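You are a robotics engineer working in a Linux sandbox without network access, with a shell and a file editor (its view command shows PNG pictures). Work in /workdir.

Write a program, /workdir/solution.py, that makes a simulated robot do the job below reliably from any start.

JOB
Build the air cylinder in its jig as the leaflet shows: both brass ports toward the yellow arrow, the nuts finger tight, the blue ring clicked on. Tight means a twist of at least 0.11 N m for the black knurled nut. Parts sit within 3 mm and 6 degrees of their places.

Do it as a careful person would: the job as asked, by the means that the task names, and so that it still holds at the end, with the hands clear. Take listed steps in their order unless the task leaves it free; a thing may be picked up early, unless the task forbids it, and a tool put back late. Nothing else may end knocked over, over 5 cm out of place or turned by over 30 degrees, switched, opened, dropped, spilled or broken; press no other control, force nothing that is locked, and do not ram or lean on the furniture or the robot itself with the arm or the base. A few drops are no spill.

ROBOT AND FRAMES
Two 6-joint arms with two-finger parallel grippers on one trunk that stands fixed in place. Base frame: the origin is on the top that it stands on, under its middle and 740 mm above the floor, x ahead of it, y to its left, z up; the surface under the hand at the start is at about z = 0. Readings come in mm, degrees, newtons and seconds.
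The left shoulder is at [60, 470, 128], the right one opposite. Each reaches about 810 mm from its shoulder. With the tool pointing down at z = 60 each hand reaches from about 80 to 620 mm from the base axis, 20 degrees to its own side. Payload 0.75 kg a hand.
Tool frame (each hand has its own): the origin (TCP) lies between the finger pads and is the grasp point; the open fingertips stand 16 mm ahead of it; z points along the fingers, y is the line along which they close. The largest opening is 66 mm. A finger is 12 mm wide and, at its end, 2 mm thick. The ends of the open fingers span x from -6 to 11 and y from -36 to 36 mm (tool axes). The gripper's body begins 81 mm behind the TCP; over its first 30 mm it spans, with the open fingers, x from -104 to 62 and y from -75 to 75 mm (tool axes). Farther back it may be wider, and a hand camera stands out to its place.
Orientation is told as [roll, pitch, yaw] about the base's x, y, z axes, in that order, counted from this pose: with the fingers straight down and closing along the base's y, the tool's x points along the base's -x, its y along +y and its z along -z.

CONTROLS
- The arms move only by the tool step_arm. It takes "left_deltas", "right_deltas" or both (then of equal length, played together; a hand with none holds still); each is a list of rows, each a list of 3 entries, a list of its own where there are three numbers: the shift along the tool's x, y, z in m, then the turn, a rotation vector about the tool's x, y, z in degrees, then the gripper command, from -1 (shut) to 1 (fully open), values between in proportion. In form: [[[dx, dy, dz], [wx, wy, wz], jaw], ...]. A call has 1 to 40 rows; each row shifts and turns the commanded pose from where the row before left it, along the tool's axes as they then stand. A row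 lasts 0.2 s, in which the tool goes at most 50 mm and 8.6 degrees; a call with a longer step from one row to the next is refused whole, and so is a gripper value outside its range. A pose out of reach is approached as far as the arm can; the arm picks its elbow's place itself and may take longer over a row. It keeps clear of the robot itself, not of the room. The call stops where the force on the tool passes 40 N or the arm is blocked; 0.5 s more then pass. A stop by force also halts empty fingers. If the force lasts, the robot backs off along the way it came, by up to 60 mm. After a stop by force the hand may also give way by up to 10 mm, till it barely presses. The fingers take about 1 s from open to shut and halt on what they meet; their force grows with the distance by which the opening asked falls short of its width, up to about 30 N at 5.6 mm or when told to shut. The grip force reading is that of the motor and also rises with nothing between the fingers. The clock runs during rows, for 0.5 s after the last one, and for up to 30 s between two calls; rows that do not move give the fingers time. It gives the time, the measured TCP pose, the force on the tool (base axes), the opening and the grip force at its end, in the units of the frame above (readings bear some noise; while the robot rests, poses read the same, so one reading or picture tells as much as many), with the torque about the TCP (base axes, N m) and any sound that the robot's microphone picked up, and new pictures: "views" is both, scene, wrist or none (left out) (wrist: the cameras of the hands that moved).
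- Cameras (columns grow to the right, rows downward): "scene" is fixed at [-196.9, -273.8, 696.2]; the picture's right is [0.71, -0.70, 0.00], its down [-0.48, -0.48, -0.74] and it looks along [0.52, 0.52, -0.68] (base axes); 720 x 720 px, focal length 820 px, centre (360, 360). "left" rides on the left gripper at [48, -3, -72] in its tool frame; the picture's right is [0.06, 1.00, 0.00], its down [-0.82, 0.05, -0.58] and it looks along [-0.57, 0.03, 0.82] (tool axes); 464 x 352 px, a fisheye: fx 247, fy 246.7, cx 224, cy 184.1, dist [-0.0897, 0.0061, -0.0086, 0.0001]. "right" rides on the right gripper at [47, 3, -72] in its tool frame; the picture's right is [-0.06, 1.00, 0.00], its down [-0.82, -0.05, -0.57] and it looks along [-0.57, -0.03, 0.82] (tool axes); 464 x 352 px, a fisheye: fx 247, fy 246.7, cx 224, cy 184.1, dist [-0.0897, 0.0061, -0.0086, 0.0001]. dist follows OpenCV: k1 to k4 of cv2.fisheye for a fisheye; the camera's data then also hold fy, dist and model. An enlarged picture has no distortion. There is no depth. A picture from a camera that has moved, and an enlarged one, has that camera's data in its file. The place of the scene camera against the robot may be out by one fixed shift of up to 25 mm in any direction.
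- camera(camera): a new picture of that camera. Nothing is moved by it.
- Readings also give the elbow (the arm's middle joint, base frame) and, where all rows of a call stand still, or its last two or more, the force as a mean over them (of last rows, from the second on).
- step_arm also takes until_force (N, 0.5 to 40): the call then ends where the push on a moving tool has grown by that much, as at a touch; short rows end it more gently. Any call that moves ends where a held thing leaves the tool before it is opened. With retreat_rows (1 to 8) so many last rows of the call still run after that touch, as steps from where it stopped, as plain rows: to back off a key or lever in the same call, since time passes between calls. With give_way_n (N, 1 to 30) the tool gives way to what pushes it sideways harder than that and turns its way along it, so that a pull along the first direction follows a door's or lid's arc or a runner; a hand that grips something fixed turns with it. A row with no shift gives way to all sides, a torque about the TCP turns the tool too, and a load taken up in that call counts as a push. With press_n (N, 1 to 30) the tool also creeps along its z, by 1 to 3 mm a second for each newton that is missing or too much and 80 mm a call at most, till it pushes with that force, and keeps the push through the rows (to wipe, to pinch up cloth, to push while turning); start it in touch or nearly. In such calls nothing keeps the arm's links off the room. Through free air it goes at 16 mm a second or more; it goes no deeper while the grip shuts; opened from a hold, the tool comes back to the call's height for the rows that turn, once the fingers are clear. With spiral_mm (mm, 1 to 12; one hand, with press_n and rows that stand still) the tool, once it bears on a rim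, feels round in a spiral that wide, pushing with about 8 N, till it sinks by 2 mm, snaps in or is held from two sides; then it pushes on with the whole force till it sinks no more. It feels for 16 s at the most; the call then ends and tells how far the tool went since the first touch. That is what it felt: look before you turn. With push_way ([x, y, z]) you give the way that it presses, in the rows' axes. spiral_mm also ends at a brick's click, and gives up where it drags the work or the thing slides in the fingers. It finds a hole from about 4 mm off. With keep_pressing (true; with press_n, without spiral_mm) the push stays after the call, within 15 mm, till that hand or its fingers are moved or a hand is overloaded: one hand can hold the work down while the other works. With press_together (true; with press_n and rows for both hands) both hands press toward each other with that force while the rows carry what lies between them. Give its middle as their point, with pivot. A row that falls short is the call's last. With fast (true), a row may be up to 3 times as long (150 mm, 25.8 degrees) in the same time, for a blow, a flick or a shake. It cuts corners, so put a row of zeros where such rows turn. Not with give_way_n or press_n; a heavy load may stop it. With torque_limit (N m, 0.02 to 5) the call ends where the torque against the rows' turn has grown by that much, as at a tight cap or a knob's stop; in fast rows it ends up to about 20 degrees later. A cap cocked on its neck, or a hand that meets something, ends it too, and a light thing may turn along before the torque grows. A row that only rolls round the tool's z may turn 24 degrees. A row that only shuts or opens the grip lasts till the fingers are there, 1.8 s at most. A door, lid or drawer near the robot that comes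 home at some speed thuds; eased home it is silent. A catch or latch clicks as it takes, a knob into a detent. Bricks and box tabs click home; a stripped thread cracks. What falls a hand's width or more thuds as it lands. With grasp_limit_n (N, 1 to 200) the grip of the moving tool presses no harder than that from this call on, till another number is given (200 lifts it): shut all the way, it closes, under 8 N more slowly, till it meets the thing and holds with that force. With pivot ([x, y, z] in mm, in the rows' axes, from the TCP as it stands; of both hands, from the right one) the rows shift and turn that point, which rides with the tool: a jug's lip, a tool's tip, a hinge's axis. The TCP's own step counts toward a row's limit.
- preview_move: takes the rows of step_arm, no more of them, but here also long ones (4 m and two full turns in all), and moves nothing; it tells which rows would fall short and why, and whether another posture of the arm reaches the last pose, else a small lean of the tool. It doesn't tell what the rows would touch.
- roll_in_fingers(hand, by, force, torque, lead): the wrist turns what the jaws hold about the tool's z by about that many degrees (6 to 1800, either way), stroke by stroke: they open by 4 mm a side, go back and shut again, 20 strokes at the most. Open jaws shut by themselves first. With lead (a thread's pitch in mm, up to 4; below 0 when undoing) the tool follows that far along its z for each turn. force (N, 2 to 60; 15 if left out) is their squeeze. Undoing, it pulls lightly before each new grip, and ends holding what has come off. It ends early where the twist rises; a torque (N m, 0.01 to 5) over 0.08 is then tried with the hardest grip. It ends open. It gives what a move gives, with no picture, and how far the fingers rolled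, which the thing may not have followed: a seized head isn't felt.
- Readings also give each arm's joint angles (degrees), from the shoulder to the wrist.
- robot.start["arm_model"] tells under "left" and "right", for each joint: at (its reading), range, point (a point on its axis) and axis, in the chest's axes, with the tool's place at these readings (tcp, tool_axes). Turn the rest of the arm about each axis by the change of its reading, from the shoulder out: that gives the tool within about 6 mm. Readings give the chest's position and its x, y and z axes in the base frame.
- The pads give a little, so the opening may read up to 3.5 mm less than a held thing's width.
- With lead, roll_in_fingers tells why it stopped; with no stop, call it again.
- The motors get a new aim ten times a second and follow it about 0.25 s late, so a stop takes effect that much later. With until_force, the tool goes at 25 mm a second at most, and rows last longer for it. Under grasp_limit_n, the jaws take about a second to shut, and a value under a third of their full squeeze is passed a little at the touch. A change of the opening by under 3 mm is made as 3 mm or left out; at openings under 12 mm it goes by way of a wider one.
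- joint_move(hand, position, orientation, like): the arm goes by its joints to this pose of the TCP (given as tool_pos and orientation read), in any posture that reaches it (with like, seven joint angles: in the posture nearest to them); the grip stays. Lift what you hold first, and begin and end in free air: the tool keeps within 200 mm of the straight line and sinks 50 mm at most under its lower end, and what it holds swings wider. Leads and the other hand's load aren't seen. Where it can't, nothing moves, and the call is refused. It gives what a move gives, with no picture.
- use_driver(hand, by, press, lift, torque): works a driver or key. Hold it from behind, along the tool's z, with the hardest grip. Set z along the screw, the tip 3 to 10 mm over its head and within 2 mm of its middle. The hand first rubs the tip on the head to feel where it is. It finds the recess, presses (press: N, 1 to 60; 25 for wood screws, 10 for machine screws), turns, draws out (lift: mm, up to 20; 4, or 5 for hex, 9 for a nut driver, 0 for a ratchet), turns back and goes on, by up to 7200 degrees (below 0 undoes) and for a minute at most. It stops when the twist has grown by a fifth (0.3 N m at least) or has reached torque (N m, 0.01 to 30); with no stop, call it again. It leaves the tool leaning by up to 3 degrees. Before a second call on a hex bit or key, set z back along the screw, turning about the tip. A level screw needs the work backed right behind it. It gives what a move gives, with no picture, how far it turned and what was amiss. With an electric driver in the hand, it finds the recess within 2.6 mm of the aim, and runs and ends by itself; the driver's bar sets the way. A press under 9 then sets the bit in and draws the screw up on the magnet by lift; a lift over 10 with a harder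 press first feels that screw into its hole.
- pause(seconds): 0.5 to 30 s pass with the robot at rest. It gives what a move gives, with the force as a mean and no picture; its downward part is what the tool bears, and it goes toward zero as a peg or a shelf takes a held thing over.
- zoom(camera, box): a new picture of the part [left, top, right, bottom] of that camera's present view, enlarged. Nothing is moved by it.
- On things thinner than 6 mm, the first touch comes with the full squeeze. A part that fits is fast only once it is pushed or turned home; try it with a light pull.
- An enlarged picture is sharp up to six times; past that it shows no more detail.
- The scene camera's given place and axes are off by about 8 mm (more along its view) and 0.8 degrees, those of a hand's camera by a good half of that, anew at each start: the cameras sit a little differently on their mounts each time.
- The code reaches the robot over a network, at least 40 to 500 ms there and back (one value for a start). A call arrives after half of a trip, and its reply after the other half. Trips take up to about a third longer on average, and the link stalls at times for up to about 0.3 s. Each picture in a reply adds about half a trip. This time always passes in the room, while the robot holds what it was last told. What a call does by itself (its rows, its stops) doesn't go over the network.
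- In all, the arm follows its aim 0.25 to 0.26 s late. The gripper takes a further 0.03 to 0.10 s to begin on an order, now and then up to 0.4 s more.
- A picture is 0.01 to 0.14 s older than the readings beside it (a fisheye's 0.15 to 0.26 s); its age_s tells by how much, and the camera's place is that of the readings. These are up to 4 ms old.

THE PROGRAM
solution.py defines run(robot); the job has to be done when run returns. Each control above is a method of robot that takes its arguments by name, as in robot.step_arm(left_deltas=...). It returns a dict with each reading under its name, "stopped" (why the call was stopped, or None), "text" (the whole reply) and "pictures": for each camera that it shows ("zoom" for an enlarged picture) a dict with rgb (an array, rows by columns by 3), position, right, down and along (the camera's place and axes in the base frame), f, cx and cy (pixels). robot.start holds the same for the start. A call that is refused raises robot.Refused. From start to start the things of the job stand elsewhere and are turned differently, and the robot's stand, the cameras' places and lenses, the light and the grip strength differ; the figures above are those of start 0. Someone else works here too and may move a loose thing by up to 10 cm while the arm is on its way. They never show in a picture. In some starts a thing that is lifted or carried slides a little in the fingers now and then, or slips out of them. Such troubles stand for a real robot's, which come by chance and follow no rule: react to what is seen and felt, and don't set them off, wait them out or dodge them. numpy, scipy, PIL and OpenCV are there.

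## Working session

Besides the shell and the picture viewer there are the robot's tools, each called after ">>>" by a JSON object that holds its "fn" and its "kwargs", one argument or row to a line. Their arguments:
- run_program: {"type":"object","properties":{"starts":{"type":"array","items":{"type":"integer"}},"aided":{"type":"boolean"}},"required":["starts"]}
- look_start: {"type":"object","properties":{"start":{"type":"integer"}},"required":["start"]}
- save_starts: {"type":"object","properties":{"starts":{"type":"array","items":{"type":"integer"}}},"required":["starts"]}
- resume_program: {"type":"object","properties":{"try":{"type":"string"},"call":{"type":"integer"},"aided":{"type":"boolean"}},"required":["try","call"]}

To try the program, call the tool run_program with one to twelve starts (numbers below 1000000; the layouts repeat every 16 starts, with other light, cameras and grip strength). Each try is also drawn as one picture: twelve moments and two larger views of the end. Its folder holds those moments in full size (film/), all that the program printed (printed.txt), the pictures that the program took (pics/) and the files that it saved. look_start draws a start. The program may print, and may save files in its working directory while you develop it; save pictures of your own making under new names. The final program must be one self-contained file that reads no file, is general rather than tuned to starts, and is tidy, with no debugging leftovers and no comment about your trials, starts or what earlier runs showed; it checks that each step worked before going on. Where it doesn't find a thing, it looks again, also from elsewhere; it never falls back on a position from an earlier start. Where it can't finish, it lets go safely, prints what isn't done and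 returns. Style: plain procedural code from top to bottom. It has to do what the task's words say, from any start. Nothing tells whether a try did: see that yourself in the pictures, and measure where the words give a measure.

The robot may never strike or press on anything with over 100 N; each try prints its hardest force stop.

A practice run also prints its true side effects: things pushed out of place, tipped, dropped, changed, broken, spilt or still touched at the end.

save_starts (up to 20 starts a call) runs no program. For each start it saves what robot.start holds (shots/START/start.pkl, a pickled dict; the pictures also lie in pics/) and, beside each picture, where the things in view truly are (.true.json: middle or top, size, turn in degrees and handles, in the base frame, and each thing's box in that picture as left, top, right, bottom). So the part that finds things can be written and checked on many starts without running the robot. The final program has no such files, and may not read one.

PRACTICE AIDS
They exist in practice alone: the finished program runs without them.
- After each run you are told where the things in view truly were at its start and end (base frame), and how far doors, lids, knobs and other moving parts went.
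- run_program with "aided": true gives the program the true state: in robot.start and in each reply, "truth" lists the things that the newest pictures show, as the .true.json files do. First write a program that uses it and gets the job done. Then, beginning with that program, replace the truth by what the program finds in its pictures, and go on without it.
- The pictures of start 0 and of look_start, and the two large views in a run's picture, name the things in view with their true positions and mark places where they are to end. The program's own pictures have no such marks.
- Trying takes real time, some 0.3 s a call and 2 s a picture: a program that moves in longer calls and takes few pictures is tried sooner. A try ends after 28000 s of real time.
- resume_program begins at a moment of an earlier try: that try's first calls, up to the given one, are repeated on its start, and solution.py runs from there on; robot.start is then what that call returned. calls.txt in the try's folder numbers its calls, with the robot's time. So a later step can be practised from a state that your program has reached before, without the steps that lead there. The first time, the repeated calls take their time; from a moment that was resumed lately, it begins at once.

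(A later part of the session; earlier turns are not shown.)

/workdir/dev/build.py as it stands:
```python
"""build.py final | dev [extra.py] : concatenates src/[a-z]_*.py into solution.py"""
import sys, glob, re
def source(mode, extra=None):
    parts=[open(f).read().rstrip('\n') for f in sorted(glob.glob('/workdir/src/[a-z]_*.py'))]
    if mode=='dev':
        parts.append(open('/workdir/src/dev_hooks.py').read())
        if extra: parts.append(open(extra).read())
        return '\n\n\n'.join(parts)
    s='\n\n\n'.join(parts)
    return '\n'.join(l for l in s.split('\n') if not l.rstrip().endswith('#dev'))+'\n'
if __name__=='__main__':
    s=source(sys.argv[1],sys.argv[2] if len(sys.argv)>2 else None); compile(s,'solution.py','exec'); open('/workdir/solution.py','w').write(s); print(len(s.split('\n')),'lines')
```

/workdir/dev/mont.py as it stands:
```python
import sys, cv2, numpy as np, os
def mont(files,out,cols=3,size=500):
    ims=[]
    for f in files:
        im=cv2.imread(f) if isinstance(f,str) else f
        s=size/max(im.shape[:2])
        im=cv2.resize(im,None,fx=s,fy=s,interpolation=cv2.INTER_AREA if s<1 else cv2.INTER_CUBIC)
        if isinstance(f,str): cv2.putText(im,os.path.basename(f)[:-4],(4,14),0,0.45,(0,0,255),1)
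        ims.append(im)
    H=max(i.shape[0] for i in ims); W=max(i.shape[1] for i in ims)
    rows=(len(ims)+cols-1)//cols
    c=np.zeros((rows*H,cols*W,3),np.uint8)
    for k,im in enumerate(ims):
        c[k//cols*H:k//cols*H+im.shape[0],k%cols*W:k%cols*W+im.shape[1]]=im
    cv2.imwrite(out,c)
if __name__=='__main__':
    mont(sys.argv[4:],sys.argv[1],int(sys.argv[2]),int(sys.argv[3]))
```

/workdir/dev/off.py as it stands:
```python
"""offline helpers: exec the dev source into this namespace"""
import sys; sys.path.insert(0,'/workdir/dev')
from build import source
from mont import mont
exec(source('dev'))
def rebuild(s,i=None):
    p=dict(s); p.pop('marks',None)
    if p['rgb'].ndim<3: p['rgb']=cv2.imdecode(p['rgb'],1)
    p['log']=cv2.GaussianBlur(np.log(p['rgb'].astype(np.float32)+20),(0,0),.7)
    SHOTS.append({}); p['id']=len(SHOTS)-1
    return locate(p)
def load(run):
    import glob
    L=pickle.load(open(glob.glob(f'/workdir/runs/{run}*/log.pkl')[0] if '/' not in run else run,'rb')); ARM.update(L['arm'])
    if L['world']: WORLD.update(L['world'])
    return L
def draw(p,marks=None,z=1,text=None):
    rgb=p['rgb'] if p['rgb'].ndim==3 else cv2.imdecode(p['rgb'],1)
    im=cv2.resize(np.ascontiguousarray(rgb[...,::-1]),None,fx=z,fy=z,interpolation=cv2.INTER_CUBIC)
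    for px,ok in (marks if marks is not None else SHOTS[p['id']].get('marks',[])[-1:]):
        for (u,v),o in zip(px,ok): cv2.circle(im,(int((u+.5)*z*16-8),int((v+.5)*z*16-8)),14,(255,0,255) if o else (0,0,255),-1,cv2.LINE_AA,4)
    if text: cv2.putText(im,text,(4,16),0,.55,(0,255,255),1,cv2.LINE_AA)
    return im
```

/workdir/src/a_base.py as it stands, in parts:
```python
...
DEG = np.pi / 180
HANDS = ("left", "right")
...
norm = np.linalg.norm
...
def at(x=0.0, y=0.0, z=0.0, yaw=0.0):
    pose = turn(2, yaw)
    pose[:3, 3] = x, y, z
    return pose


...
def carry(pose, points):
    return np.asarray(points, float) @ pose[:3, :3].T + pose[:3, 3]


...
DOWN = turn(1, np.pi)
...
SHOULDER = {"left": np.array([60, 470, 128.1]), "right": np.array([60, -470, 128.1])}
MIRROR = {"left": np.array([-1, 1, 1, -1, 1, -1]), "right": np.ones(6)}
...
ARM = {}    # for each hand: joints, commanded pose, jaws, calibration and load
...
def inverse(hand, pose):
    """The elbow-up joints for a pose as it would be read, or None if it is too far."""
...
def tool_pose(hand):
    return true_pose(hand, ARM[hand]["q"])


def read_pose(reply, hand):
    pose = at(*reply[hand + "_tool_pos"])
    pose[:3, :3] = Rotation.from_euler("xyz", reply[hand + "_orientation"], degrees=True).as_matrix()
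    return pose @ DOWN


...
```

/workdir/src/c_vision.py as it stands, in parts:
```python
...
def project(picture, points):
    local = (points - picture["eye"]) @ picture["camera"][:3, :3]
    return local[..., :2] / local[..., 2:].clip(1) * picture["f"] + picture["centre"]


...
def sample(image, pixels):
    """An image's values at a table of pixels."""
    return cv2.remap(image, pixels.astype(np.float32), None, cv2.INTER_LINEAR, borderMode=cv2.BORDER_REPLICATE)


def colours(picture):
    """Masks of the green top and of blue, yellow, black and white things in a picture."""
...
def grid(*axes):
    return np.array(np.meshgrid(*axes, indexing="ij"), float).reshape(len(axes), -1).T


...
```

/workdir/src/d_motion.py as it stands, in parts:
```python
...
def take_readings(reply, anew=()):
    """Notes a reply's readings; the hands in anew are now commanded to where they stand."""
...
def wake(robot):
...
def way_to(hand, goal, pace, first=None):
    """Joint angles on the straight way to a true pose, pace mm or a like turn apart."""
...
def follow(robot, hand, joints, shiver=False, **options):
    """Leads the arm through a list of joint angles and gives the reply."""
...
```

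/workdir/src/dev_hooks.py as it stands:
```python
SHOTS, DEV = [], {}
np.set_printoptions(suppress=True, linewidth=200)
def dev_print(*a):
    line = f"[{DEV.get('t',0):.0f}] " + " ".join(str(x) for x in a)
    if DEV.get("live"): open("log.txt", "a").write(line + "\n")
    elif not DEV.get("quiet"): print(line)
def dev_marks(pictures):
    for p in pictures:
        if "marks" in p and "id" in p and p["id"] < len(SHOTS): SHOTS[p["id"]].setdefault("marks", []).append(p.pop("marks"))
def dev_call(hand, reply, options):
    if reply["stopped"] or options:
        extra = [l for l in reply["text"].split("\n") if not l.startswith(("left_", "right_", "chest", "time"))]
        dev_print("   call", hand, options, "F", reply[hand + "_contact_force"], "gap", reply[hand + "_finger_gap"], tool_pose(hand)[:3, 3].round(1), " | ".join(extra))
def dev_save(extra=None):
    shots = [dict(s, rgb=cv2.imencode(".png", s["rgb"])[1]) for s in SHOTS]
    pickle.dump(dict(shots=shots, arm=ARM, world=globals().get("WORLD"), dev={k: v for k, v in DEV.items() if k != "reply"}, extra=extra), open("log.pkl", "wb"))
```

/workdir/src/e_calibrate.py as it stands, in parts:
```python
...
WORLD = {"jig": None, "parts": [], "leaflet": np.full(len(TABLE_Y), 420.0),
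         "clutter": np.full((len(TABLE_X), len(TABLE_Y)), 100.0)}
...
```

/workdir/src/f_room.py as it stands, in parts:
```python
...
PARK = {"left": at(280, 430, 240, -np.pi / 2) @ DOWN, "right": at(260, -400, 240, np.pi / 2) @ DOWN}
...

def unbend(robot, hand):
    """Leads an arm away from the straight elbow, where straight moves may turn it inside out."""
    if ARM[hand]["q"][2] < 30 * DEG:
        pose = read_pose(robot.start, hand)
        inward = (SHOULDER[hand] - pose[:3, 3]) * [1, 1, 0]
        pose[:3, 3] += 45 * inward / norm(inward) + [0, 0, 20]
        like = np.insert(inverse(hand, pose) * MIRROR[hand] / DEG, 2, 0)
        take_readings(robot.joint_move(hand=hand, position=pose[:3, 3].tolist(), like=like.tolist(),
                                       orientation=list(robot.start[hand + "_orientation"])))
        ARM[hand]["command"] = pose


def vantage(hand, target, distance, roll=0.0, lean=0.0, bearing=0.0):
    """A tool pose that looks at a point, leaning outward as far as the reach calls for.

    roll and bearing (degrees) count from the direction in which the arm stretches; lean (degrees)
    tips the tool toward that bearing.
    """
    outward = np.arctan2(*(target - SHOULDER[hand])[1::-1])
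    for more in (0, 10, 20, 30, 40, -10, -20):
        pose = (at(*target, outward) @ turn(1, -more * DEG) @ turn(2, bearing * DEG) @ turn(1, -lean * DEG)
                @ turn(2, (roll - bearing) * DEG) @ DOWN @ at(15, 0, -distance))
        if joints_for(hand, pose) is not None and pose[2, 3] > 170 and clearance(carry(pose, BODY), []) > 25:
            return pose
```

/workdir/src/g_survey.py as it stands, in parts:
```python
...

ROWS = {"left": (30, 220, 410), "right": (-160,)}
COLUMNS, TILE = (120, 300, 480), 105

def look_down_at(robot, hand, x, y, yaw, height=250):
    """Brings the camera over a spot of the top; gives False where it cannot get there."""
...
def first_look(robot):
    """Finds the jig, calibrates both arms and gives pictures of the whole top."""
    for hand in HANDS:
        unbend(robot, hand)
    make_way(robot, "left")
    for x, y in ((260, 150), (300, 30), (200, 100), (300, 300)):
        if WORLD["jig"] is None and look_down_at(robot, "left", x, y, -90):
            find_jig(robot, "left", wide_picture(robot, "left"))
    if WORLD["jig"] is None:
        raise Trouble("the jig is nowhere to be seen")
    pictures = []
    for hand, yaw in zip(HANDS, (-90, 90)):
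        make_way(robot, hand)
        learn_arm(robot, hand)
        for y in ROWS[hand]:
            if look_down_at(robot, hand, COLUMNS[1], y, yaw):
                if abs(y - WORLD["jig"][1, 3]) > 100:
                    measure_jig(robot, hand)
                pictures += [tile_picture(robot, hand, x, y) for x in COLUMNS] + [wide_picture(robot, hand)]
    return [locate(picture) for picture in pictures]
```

```bash
cd /workdir; cat runs/009_start3/log.txt; cut -c1-600 runs/009_start3/calls.txt; cat runs/009_start6/log.txt; python3 - <<'E'
exec(open('/workdir/dev/off.py').read())
L=load('009_start3'); print(ARM['right']['q']/DEG, tool_pose('right').round(2)); print(L['extra']['start']['right_joint angles'])
E
```

```text
[2]    travel right [ 260. -400.  240.] top 227.0 room 21.8
[8]    call right {} F [-3.4, -1.6, -3.7] gap 65.9 [ 501.4 -258.   319.9] right joints allow a turn about the tool's z of: [0.0, 0.0] | stops so far: 1 | stopped in row 26 (right hand): the arm was blocked; the commanded pose is now the measured one
1 1.6 s joint_move
2 8.2 s step_arm
[0]    travel right [ 260. -400.  240.] top 221.0 room 21.8
[5]    travel left [260. 165. 250.] top 262.0 room 21.8
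[10]    travel left [300.  45. 250.] top 248.0 room 21.8
[14]    jig left 2 0.94 [ True False] [1.4 1.1 0.6] [ 2.6 -4.7 -0.7]
[14]    travel left [240.  42. 215.] top 227.0 room 21.8
[19]    jig left 3 0.97 [ True False] [-1.5 -0.5  1.3] [ 0.2 -0.2 -0.1]
[19]    travel left [231.  16. 215.] top 212.0 room 21.8
[24]    jig left 4 0.97 [ True False] [-0.7  1.7  1.2] [ 0.3  0.6 -0. ]
[24]    travel left [257.  26. 215.] top 213.0 room 21.8
[34]    jig left 5 0.93 [ True False] [-0.8  0.1 -0.1] [-0.1  0.5 -0. ]
[34]    travel left [314.  82. 195.] top 202.0 room 21.8
[38]    jig left 6 0.89 [ True False] [-0.8  1.8 -2.6] [ 0.6  0.1 -0.1]
[38]    travel left [203. 111. 194.] top 193.0 room 21.8
[43]    jig left 7 0.89 [ True False] [ 0.8 -0.9 -1.2] [-0.5  0.2  0.1]
[43]    travel left [148.  14. 195.] top 193.0 room 21.8
[48]    jig left 8 0.86 [ True False] [-1.  -0.5 -0. ] [-0.1  0.1 -0.2]
[51]    fingers left 0.97 [-0.5 -0.4 -2.5]
[53]    fingers left 1.0 [ 0.1  0.  -0.4]
[53]    travel left [300.  45. 250.] top 220.0 room 21.8
[58]    travel left [300. 235. 250.] top 248.0 room 21.8
[63]    jig left 15 0.77 [ True False] [-0.6 -1.9 -2. ] [ 0.  -0.1  0. ]
[63]    travel left [300. 425. 250.] top 249.0 room 21.8
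[68]    jig left 20 0.74 [ True False] [-1.4 -3.4 -1. ] [0.2 0.2 0. ]
[68]    travel right [235.   6. 215.] top 226.0 room 21.8
[74]    jig right 25 0.88 [ True False] [-2.7 17.8  2.4] [0.7 2.9 3.5]
[74]    travel right [253.  -8. 213.] top 206.0 room 21.8
[81]    jig right 26 0.92 [ True False] [ 9.4 -2.8 -1.4] [-0.  -0.5 -0.1]
[81]    travel right [228.   4. 213.] top 209.0 room 21.8
[90]    jig right 27 0.91 [ True False] [0.4 1.1 0.5] [ 0.2 -0.1  0.1]
[90]    travel right [165.  37. 195.] top 199.0 room 21.8
[96]    jig right 28 0.83 [ True False] [-1.6 -0.5 -0.2] [-0.3 -0.3  0. ]
[96]    travel right [221. -60. 194.] top 189.0 room 21.8
[101]    jig right 29 0.85 [ True False] [-0.5 -1.8 -0. ] [-0.2  0.   0. ]
[101]    travel right [328. -28. 195.] top 191.0 room 21.8
[106]    jig right 30 0.82 [ True False] [ 0.3  0.  -0.2] [ 0.1 -0.1  0.1]
[109]    fingers right 1.0 [-1.1 -0.7 -3.2]
[111]    fingers right 1.0 [-0.5  0.   0.6]
[111]    travel right [ 300. -175.  250.] top 225.0 room 21.8
[116]    jig right 33 0.79 [ True False] [0.8 0.5 0.5] [ 0.2  0.1 -0. ]
[ 25.25309438  43.5948958    1.09622943   1.21279257 126.99779473 -60.37849687] [[  -0.06   -0.99    0.12  501.43]
 [  -0.99    0.07    0.08 -258.04]
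 [  -0.08   -0.12   -0.99  319.95]
 [   0.      0.      0.      1.  ]]
[64.8, 52.5, 0.0, 11.3, 0.0, 118.5, 64.3]
```

```bash
cd /workdir && cat > dev/x_t.py <<'E'
def run(robot):
    wake(robot); hand = "right"
    pose = read_pose(robot.start, hand)
    inward = (SHOULDER[hand] - pose[:3, 3]) * [1, 1, 0]
    pose[:3, 3] += 45 * inward / norm(inward) + [0, 0, 20]
    like = np.insert(inverse(hand, pose) * MIRROR[hand] / DEG, 2, 0)
    print(pose[:3,3], like)
    r = robot.joint_move(hand=hand, position=pose[:3, 3].tolist(), like=like.tolist(), orientation=list(robot.start[hand + "_orientation"]))
    print([l for l in r["text"].split("\n") if not l.startswith("left")])
    take_readings(r); ARM[hand]["command"] = pose
    for q in way_to(hand, PARK[hand], 40)[:8]:
        r = follow(robot, hand, [q]); print((q/DEG).round(), (ARM[hand]["q"]/DEG).round(), r["stopped"])
E
python3 dev/build.py dev dev/x_t.py
```

```text
1003 lines
```

>>> {"fn": "run_program", "kwargs": {
  "starts": [3],
  "aided": true
}}

```text
start 3: the program ran to its end; ended at 10 s after 9 calls; force stops 0; side effects: none; picture: runs/010_start3/film.png
truly, at the start (base frame, mm): tie-rod end cap middle [50.0, -95.0, 60.0], turned -76.0 degrees; cylinder barrel middle [146.0, -66.0, 32.0], turned -156.0 degrees; piston middle [374.0, 186.0, 62.0], turned 143.0 degrees; front cap middle [325.0, 88.0, 16.0], turned 35.0 degrees; black knurled nut middle [248.0, -60.0, 8.0], turned -88.0 degrees; black knurled nut middle [108.0, 15.0, 8.0], turned -84.0 degrees; black knurled nut middle [368.0, 274.0, 8.0], turned -26.0 degrees; black knurled nut middle [174.0, 145.0, 8.0], turned -128.0 degrees; blue wiper ring middle [226.0, 190.0, 5.0], turned 2.0 degrees; leaflet middle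 [536.0, -51.0, 133.0], turned -91.0 degrees; brass knurled nut middle [268.0, -285.0, 14.0], turned 90.0 degrees; brass knurled nut middle [228.0, -285.0, 14.0], turned 90.0 degrees; nut block middle [203.0, 280.0, 5.0], turned -90.0 degrees; nut block middle [228.0, -285.0, 5.0], turned -90.0 degrees; brass knurled nut middle [188.0, -285.0, 14.0], turned 90.0 degrees; studded hub middle [207.0, -383.0, 25.0], turned -76.0 degrees
truly, at the end (base frame, mm): tie-rod end cap middle [50.0, -95.0, 60.0], turned -76.0 degrees; cylinder barrel middle [146.0, -66.0, 32.0], turned -156.0 degrees; piston middle [374.0, 186.0, 62.0], turned 143.0 degrees; front cap middle [325.0, 88.0, 16.0], turned 35.0 degrees; black knurled nut middle [248.0, -60.0, 8.0], turned -88.0 degrees; black knurled nut middle [108.0, 15.0, 8.0], turned -84.0 degrees; black knurled nut middle [368.0, 274.0, 8.0], turned -26.0 degrees; black knurled nut middle [174.0, 145.0, 8.0], turned -128.0 degrees; blue wiper ring middle [226.0, 190.0, 5.0], turned 2.0 degrees; leaflet middle [536.0, -51.0, 133.0], turned -91.0 degrees; brass knurled nut middle [268.0, -285.0, 14.0], turned 90.0 degrees; brass knurled nut middle [228.0, -285.0, 14.0], turned 90.0 degrees; nut block middle [228.0, -285.0, 5.0], turned -90.0 degrees; nut block middle [203.0, 280.0, 5.0], turned -90.0 degrees; brass knurled nut middle [188.0, -285.0, 14.0], turned 90.0 degrees; bushed flex ring middle [318.0, -395.0, 7.0], turned -65.0 degrees
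[268.38971547 -25.74060659 216.1       ] [ 64.85713284  30.77374556   0.          47.59997112   0.03261804 103.86203415  64.24687418]
['time: 1.6', 'right_tool_pos: [281.0, 0.9, 212.1]', 'right_orientation: [-3.2, 1.6, 0.5]', 'right_contact_force: [-0.6, -1.3, 0.9]', 'right_torque: [0.06, -0.04, -0.03]', 'right_finger_gap: 65.9', 'right_grasp_force: 0.0', 'right_joint angles: [64.9, 55.7, 0.0, 1.2, 0.1, 126.7, 64.3]', 'right_elbow: [180.1, -215.0, 247.9]', 'chest position: [-0.1, 0.1, 127.9]', 'chest axes: [[1.0, 0.0, 0.0], [0.0, 1.0, 0.0], [0.0, 0.0, 1.0]]']
[ 64.  34.  42.   0. 107.  58.] [ 64.  56.   1.   0. 127.  58.] None
[ 63.  28.  53.   0. 103.  52.] [ 63.  56.   1.   1. 127.  53.] None
[61. 22. 62.  0. 99. 45.] [ 61.  56.   1.   1. 127.  46.] None
[60. 17. 69.  0. 97. 38.] [ 60.  55.   1.   0. 127.  40.] None
[59. 12. 75.  0. 95. 32.] [ 59.  55.   1.   0. 127.  33.] stopped in row 1 (right hand): the arm was blocked; the commanded pose is now the measured one
[57.  8. 81.  0. 93. 25.] [ 59.  55.   1.   0. 127.  33.] None
[55.  4. 86.  0. 92. 18.] [ 59.  55.   1.   0. 127.  33.] None
[53. -0. 91.  0. 91. 10.] [ 59.  55.   1.   0. 127.  33.] None
```

```bash
cd /workdir && python3 - <<'E'
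exec(open('/workdir/dev/off.py').read())
ims=[]
for st in (6,11):
    L=load(f'009_start{st}')
    ims+=[draw(rebuild(L['shots'][i]),[]) for i in L['extra']['ids']]
mont(ims,'dev/out/a.png',8,240)
E
```

```text
(no output)
```

View /workdir/dev/out/a.png

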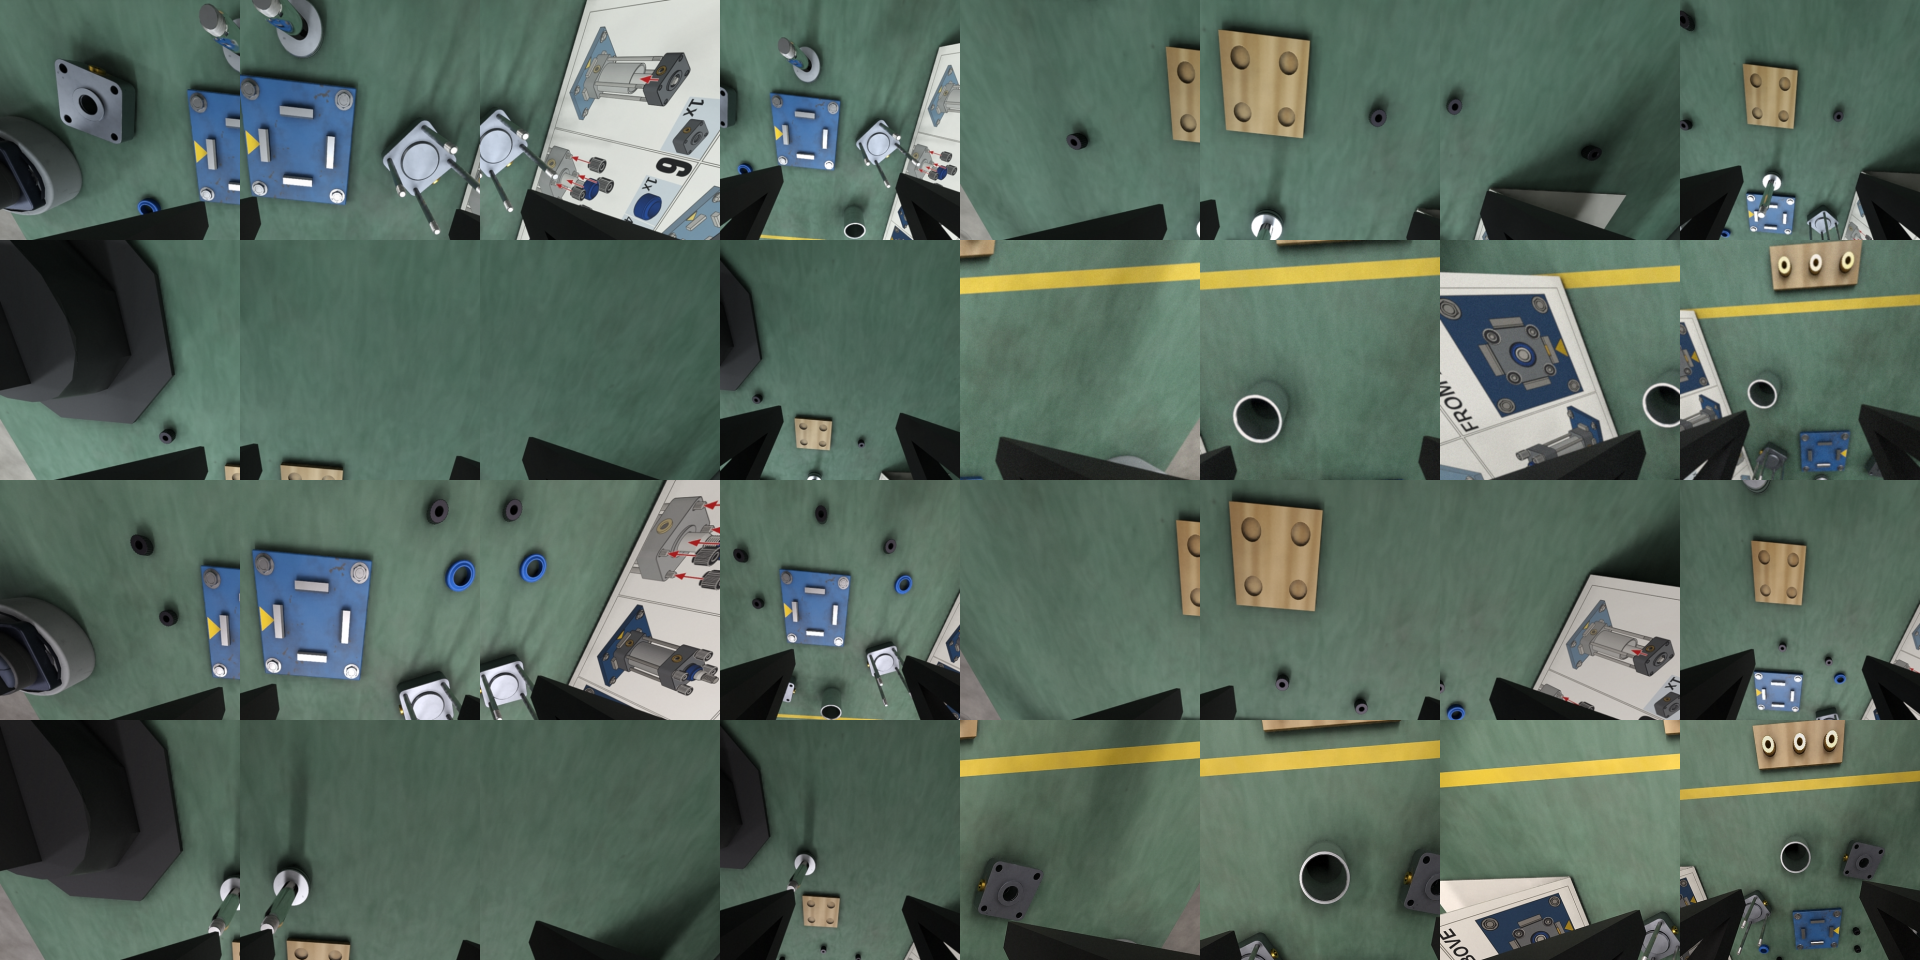

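```bash
cd /workdir && cat > dev/x_t.py <<'E'
def run(robot):
    wake(robot); hand = "right"
    def jm(p, yaw=0):
        pose = at(*p, yaw*DEG) @ DOWN
        like = np.insert(inverse(hand, pose) * MIRROR[hand] / DEG, 2, 0)
        try: r = robot.joint_move(hand=hand, position=list(p), like=like.tolist(), orientation=[0, 0, yaw])
        except robot.Refused as e: print("refused", e); return
        print(p, like.round(), r["time"], r["right_tool_pos"], r["right_joint angles"], r["stopped"], [l for l in r["text"].split("\n") if not l.startswith(("left","right_","chest","time"))])
    print(robot.start["right_joint angles"])
    print(robot.preview_move(right_deltas=[[[0.04, -0.1, -0.03], [0, 0, 0], 1]])["text"][-600:])
    jm((250, -150, 250)); jm((260, -400, 240), 90); jm((250, -150, 250))
E
python3 dev/build.py dev dev/x_t.py
```

```text
1002 lines
```

>>> {"fn": "run_program", "kwargs": {
  "starts": [19],
  "aided": true
}}

```text
start 19: the program ran to its end; ended at 7 s after 4 calls; force stops 0; side effects: none; picture: runs/011_start19/film.png
truly, at the start (base frame, mm): tie-rod end cap middle [50.0, -95.0, 60.0], turned -76.0 degrees; cylinder barrel middle [146.0, -66.0, 32.0], turned -156.0 degrees; piston middle [374.0, 186.0, 62.0], turned 143.0 degrees; front cap middle [325.0, 88.0, 16.0], turned 35.0 degrees; black knurled nut middle [248.0, -60.0, 8.0], turned -88.0 degrees; black knurled nut middle [108.0, 15.0, 8.0], turned -84.0 degrees; black knurled nut middle [368.0, 274.0, 8.0], turned -26.0 degrees; black knurled nut middle [174.0, 145.0, 8.0], turned -128.0 degrees; blue wiper ring middle [226.0, 190.0, 5.0], turned 2.0 degrees; leaflet middle [536.0, -51.0, 133.0], turned -91.0 degrees; brass knurled nut middle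 [268.0, -285.0, 14.0], turned 90.0 degrees; brass knurled nut middle [228.0, -285.0, 14.0], turned 90.0 degrees; nut block middle [228.0, -285.0, 5.0], turned -90.0 degrees; nut block middle [203.0, 280.0, 5.0], turned -90.0 degrees; brass knurled nut middle [188.0, -285.0, 14.0], turned 90.0 degrees; studded hub middle [207.0, -383.0, 25.0], turned -76.0 degrees
truly, at the end (base frame, mm): tie-rod end cap middle [50.0, -95.0, 60.0], turned -76.0 degrees; cylinder barrel middle [146.0, -66.0, 32.0], turned -156.0 degrees; piston middle [374.0, 186.0, 62.0], turned 143.0 degrees; front cap middle [325.0, 88.0, 16.0], turned 35.0 degrees; black knurled nut middle [248.0, -60.0, 8.0], turned -88.0 degrees; black knurled nut middle [108.0, 15.0, 8.0], turned -84.0 degrees; black knurled nut middle [368.0, 274.0, 8.0], turned -26.0 degrees; black knurled nut middle [174.0, 145.0, 8.0], turned -128.0 degrees; blue wiper ring middle [226.0, 190.0, 5.0], turned 2.0 degrees; brass knurled nut middle [268.0, -285.0, 14.0], turned 90.0 degrees; brass knurled nut middle [228.0, -285.0, 14.0], turned 90.0 degrees; brass knurled nut middle [188.0, -285.0, 14.0], turned 90.0 degrees; nut block middle [228.0, -285.0, 5.0], turned -90.0 degrees; studded hub middle [207.0, -383.0, 25.0], turned -76.0 degrees; leaflet middle [536.0, -51.0, 133.0], turned -91.0 degrees; nut block middle [203.0, 280.0, 5.0], turned -90.0 degrees
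[63.4, 34.2, 0.0, 43.0, 0.1, 104.1, 62.8]
every row is in reach
(250, -150, 250) [59.  3.  0. 83. -0. 95. 59.] 1.9 [249.1, -146.3, 240.4] [59.8, 4.2, 0.0, 82.6, -0.1, 94.9, 59.6] None []
(260, -400, 240) [ 19. -28.   0. 114.   0.  94. -71.] 4.5 [260.8, -398.2, 237.5] [19.8, -27.1, 0.0, 114.2, -0.1, 93.7, -70.2] None []
(250, -150, 250) [59.  3.  0. 83. -0. 95. 59.] 7.0 [250.7, -152.8, 242.5] [59.0, 3.0, 0.0, 83.7, -0.1, 94.6, 58.7] None []
```

>>> {"fn": "run_program", "kwargs": {
  "starts": [3],
  "aided": true
}}

```text
start 3: the program ran to its end; ended at 8 s after 4 calls; force stops 0; side effects: none; picture: runs/012_start3/film.png
truly, at the start (base frame, mm): tie-rod end cap middle [50.0, -95.0, 60.0], turned -76.0 degrees; cylinder barrel middle [146.0, -66.0, 32.0], turned -156.0 degrees; piston middle [374.0, 186.0, 62.0], turned 143.0 degrees; front cap middle [325.0, 88.0, 16.0], turned 35.0 degrees; black knurled nut middle [248.0, -60.0, 8.0], turned -88.0 degrees; black knurled nut middle [108.0, 15.0, 8.0], turned -84.0 degrees; black knurled nut middle [368.0, 274.0, 8.0], turned -26.0 degrees; black knurled nut middle [174.0, 145.0, 8.0], turned -128.0 degrees; blue wiper ring middle [226.0, 190.0, 5.0], turned 2.0 degrees; leaflet middle [536.0, -51.0, 133.0], turned -91.0 degrees; brass knurled nut middle [268.0, -285.0, 14.0], turned 90.0 degrees; brass knurled nut middle [228.0, -285.0, 14.0], turned 90.0 degrees; nut block middle [203.0, 280.0, 5.0], turned -90.0 degrees; nut block middle [228.0, -285.0, 5.0], turned -90.0 degrees; brass knurled nut middle [188.0, -285.0, 14.0], turned 90.0 degrees; studded hub middle [207.0, -383.0, 25.0], turned -76.0 degrees
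truly, at the end (base frame, mm): tie-rod end cap middle [50.0, -95.0, 60.0], turned -76.0 degrees; cylinder barrel middle [146.0, -66.0, 32.0], turned -156.0 degrees; piston middle [374.0, 186.0, 62.0], turned 143.0 degrees; front cap middle [325.0, 88.0, 16.0], turned 35.0 degrees; black knurled nut middle [248.0, -60.0, 8.0], turned -88.0 degrees; black knurled nut middle [108.0, 15.0, 8.0], turned -84.0 degrees; black knurled nut middle [368.0, 274.0, 8.0], turned -26.0 degrees; black knurled nut middle [174.0, 145.0, 8.0], turned -128.0 degrees; blue wiper ring middle [226.0, 190.0, 5.0], turned 2.0 degrees; brass knurled nut middle [268.0, -285.0, 14.0], turned 90.0 degrees; brass knurled nut middle [228.0, -285.0, 14.0], turned 90.0 degrees; brass knurled nut middle [188.0, -285.0, 14.0], turned 90.0 degrees; nut block middle [228.0, -285.0, 5.0], turned -90.0 degrees; studded hub middle [207.0, -383.0, 25.0], turned -76.0 degrees; leaflet middle [536.0, -51.0, 133.0], turned -91.0 degrees; bushed flex ring middle [318.0, -395.0, 7.0], turned -65.0 degrees
[64.8, 52.5, 0.0, 11.3, 0.0, 118.5, 64.3]
every row is in reach
(250, -150, 250) [59.  3.  0. 83. -0. 95. 59.] 2.6 [250.0, -146.4, 240.4] [59.6, 4.3, 0.0, 82.4, 0.0, 95.0, 59.3] None []
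(260, -400, 240) [ 19. -28.   0. 114.   0.  94. -71.] 5.2 [260.2, -399.2, 237.1] [19.6, -27.1, 0.0, 114.4, -0.1, 93.8, -70.4] None []
(250, -150, 250) [59.  3.  0. 83. -0. 95. 59.] 7.8 [250.9, -153.4, 242.9] [58.9, 3.0, 0.0, 83.5, 0.0, 94.9, 59.0] None []
```

```bash
cd /workdir && python3 - <<'E'
p='/workdir/src/f_room.py'; s=open(p).read()
a=s.index('def unbend'); b=s.index('def vantage')
s=s[:a]+'''def unbend(robot, hand):
    """Leads an arm away from the straight elbow, where straight moves may turn it inside out."""
    outward = ARM[hand]["q"][0]
    for reach in (380, 300, 230):
        if ARM[hand]["q"][2] < 35 * DEG:
            pose = at(*SHOULDER[hand][:2], 250, outward) @ at(reach, yaw=-outward) @ DOWN
            like = np.insert(inverse(hand, pose) * MIRROR[hand] / DEG, 2, 0)
            take_readings(robot.joint_move(hand=hand, position=pose[:3, 3].tolist(), orientation=[0, 0, 0],
                                           like=like.tolist()))
            ARM[hand]["command"] = pose


'''+s[b:]
open(p,'w').write(s)
p='/workdir/src/g_survey.py'; s=open(p).read()
s=s.replace('''ROWS = {"left": (30, 220, 410), "right": (-160,)}
COLUMNS, TILE = (120, 300, 480), 105''','''ROWS = {"left": (120, 280, 440), "right": (-40, -200)}
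COLUMNS, TILE = (120, 300, 480), 105''')
s=s.replace("if look_down_at(robot, hand, COLUMNS[1], y, yaw):","if look_down_at(robot, hand, COLUMNS[1], y + 20 * np.sign(yaw), yaw):")
open(p,'w').write(s)
E
cat > dev/t_col.py <<'E'
exec(open('/workdir/dev/off.py').read())
ims=[]
for run,idx in (('009_start6',(0,1,2,6,13,15)),('009_start7',(0,1,2,3,13,14)),('009_start11',(1,2,5,8,12,13))):
    L=load(run); a=[];b=[]
    for i in idx:
        p=rebuild(L['shots'][L['extra']['ids'][i]]); c=colours(p); m=np.full(p['rgb'].shape,128,np.uint8)
        for k,col in (('green',(0,160,0)),('black',(0,0,0)),('white',(255,255,255)),('blue',(255,0,0)),('yellow',(0,255,255))): m[c[k]]=col
        a.append(draw(p,[])); b.append(m)
    ims+=a+b
mont(ims,'dev/out/a.png',6,260)
E
python3 dev/t_col.py
```

```text
(no output)
```

View /workdir/dev/out/a.png

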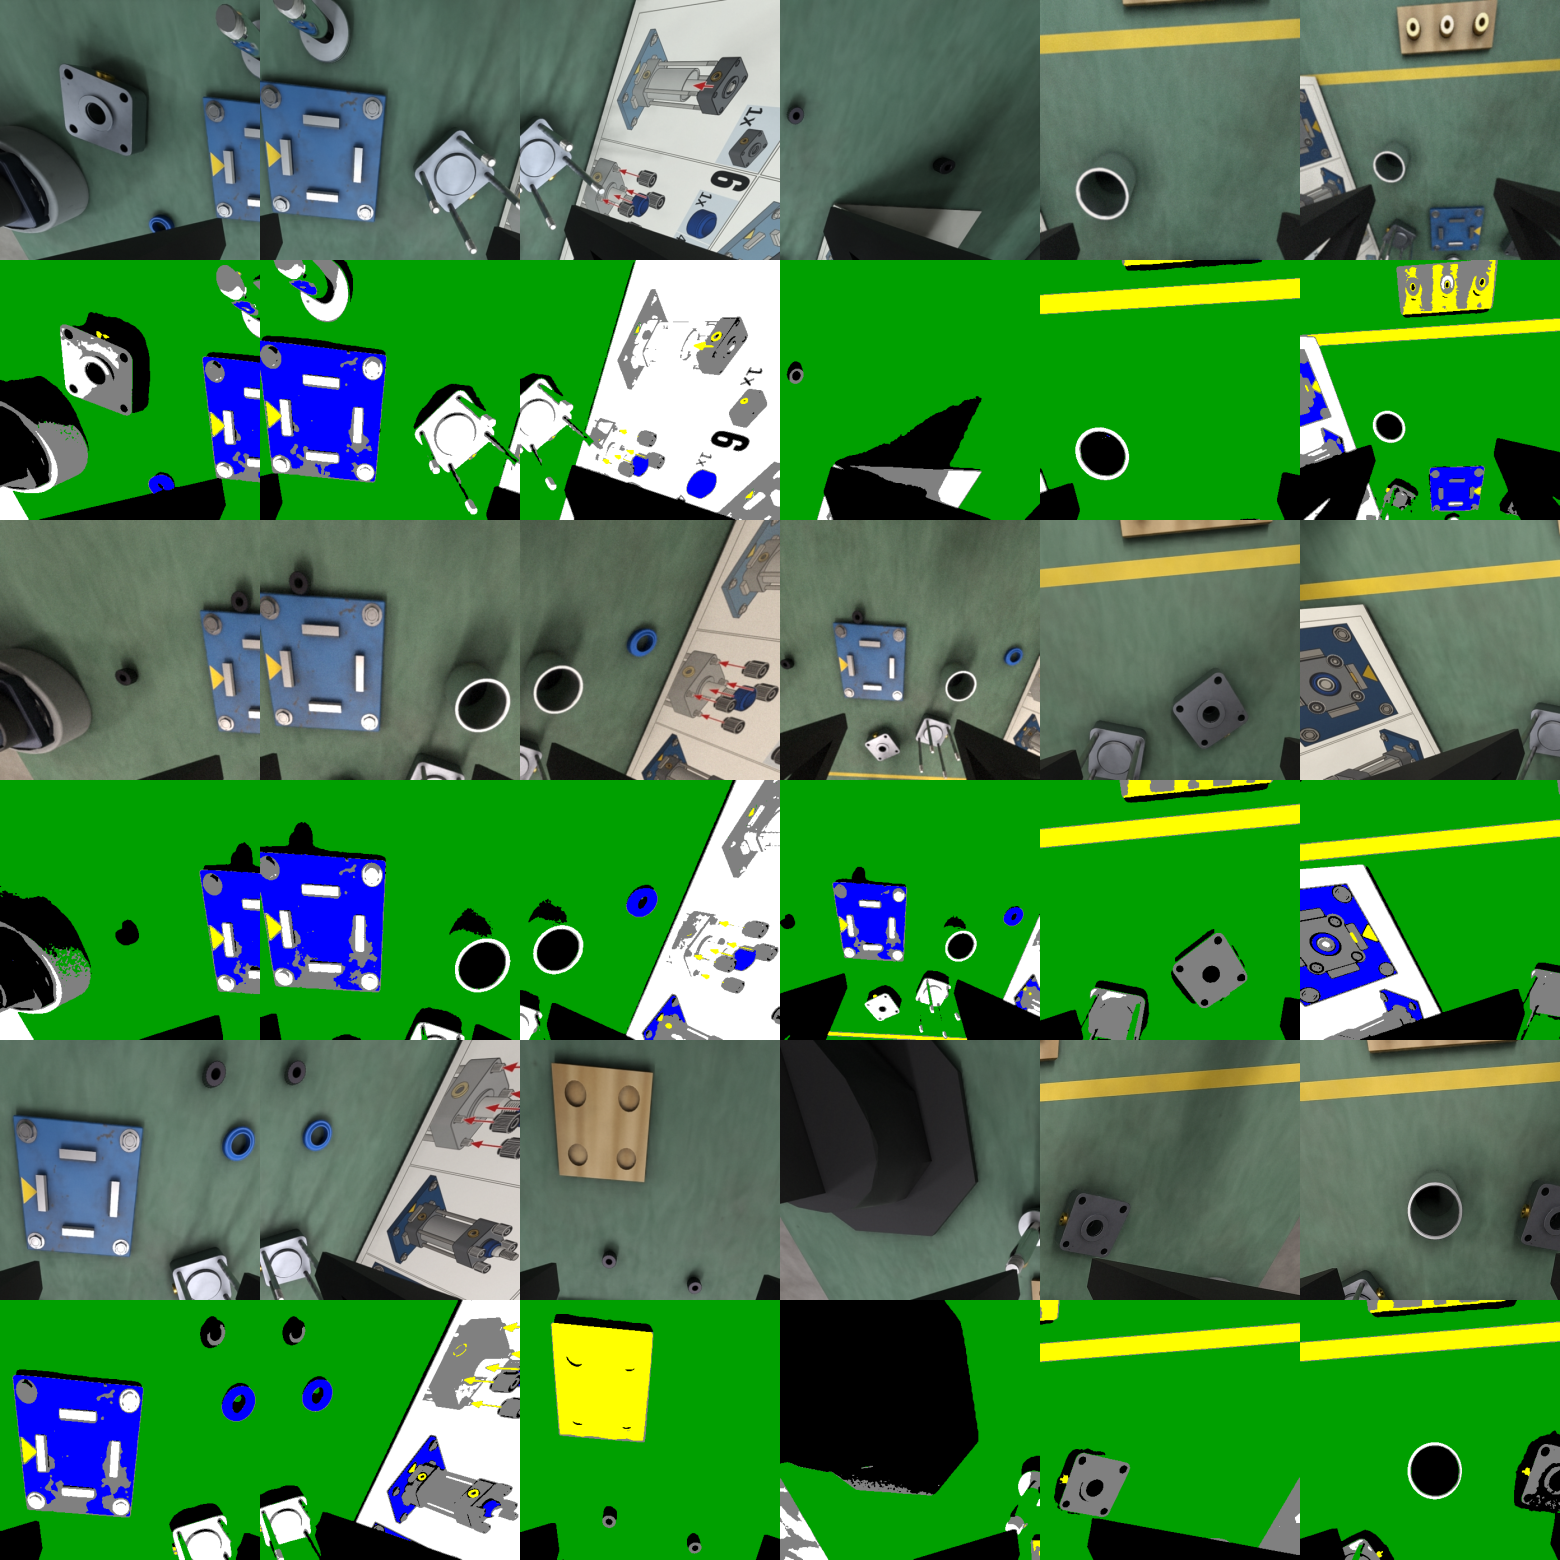

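```bash
cd /workdir && cat > dev/t_col2.py <<'E'
exec(open('/workdir/dev/off.py').read())
def top(rgb):
    r,g,b=np.log(cv2.GaussianBlur(rgb.astype(np.float32),(0,0),1)+4).transpose(2,0,1)
    l=(2*g-r-b>.2)&(g>r)&(g>np.log(35)); return np.array([np.median(c[l]) for c in (r-g,g,b-g)]).round(2), round(l.mean(),2)
for run in ('009_start6','009_start7','009_start11'):
    L=load(run)
    for h in HANDS:
        print(run,h,'start',*top(L['extra']['start']['pictures'][h]['rgb']),'zooms',*[top(rebuild(s)['rgb'])[0] for s in [s for s in L['shots'] if s['hand']==h][3::5]])
        p=rebuild([s for s in L['shots'] if s['hand']==h][3]); px=project(p,carry(WORLD['jig'],grid(np.arange(-20,21,4),np.arange(-20,21,4),[9.3])))
        v=np.log(sample(p['rgb'].astype(np.float32),px[None])[0]+4); print('    jig',np.percentile(v[:,0]-v[:,1],[5,50,95]).round(2),np.percentile(v[:,2]-v[:,1],[5,50,95]).round(2), np.median(v[:,1]).round(2))
for s in range(16):
    r=pickle.load(open(f'shots/{s}/start.pkl','rb')); print(s,*[top(r['pictures'][h]['rgb']) for h in HANDS])
E
python3 dev/t_col2.py
```

```text
009_start6 left start [-0.27  5.14 -0.12] 0.48 zooms [-0.27  4.76 -0.12] [-0.28  4.73 -0.12] [-0.26  4.73 -0.12] [-0.28  4.67 -0.14] [-0.29  4.6  -0.14]
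    jig [-0.45 -0.4  -0.32] [0.31 0.34 0.36] 4.83
009_start6 right start [-0.24  4.81 -0.13] 0.37 zooms [-0.26  4.68 -0.13] [-0.28  4.51 -0.14]
    jig [-0.49 -0.44 -0.32] [0.32 0.36 0.39] 4.67
009_start7 left start [-0.16  4.98 -0.19] 0.43 zooms [-0.16  4.76 -0.19] [-0.17  4.74 -0.19] [-0.16  4.67 -0.2 ] [-0.17  4.61 -0.21] [-0.17  4.65 -0.21]
    jig [-0.32 -0.27 -0.19] [0.24 0.28 0.3 ] 4.8
009_start7 right start [-0.19  4.86 -0.17] 0.42 zooms [-0.2   4.73 -0.17] [-0.23  4.52 -0.18]
    jig [-0.44 -0.4  -0.3 ] [0.31 0.35 0.36] 4.68
009_start11 left start [-0.2   4.88 -0.13] 0.37 zooms [-0.2   4.78 -0.13] [-0.2   4.79 -0.13] [-0.19  4.83 -0.13] [-0.21  4.69 -0.14] [-0.22  4.59 -0.15]
    jig [-0.34 -0.3  -0.23] [0.28 0.3  0.33] 4.83
009_start11 right start [-0.17  4.84 -0.15] 0.39 zooms [-0.19  4.7  -0.16] [-0.22  4.55 -0.17]
    jig [-0.35 -0.32 -0.23] [0.26 0.3  0.32] 4.73
0 (array([-0.1 ,  5.1 , -0.22], dtype=float32), np.float64(0.44)) (array([-0.12,  5.2 , -0.2 ], dtype=float32), np.float64(0.43))
1 (array([-0.26,  4.85, -0.16], dtype=float32), np.float64(0.43)) (array([-0.19,  5.13, -0.17], dtype=float32), np.float64(0.43))
2 (array([-0.19,  4.89, -0.17], dtype=float32), np.float64(0.39)) (array([-0.17,  5.07, -0.18], dtype=float32), np.float64(0.39))
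3 (array([-0.2 ,  4.71, -0.18], dtype=float32), np.float64(0.6)) (array([-0.16,  4.97, -0.22], dtype=float32), np.float64(0.4))
4 (array([-0.21,  5.14, -0.13], dtype=float32), np.float64(0.33)) (array([-0.12,  5.02, -0.18], dtype=float32), np.float64(0.33))
5 (array([-0.18,  4.94, -0.2 ], dtype=float32), np.float64(0.51)) (array([-0.17,  4.95, -0.21], dtype=float32), np.float64(0.45))
6 (array([-0.27,  5.14, -0.12], dtype=float32), np.float64(0.48)) (array([-0.24,  4.81, -0.13], dtype=float32), np.float64(0.37))
7 (array([-0.16,  4.98, -0.19], dtype=float32), np.float64(0.43)) (array([-0.19,  4.86, -0.17], dtype=float32), np.float64(0.42))
8 (array([-0.19,  4.97, -0.2 ], dtype=float32), np.float64(0.53)) (array([-0.18,  4.93, -0.22], dtype=float32), np.float64(0.39))
9 (array([-0.09,  4.96, -0.3 ], dtype=float32), np.float64(0.44)) (array([-0.1 ,  4.83, -0.27], dtype=float32), np.float64(0.38))
10 (array([-0.19,  4.91, -0.16], dtype=float32), np.float64(0.38)) (array([-0.23,  5.41, -0.11], dtype=float32), np.float64(0.36))
11 (array([-0.2 ,  4.88, -0.13], dtype=float32), np.float64(0.37)) (array([-0.17,  4.84, -0.15], dtype=float32), np.float64(0.39))
12 (array([-0.23,  5.08, -0.14], dtype=float32), np.float64(0.43)) (array([-0.17,  5.  , -0.15], dtype=float32), np.float64(0.41))
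13 (array([-0.08,  4.82, -0.22], dtype=float32), np.float64(0.42)) (array([-0.11,  5.13, -0.2 ], dtype=float32), np.float64(0.36))
14 (array([-0.15,  5.07, -0.24], dtype=float32), np.float64(0.49)) (array([-0.12,  5.  , -0.25], dtype=float32), np.float64(0.38))
15 (array([-0.13,  4.88, -0.25], dtype=float32), np.float64(0.44)) (array([-0.16,  4.93, -0.21], dtype=float32), np.float64(0.36))
```

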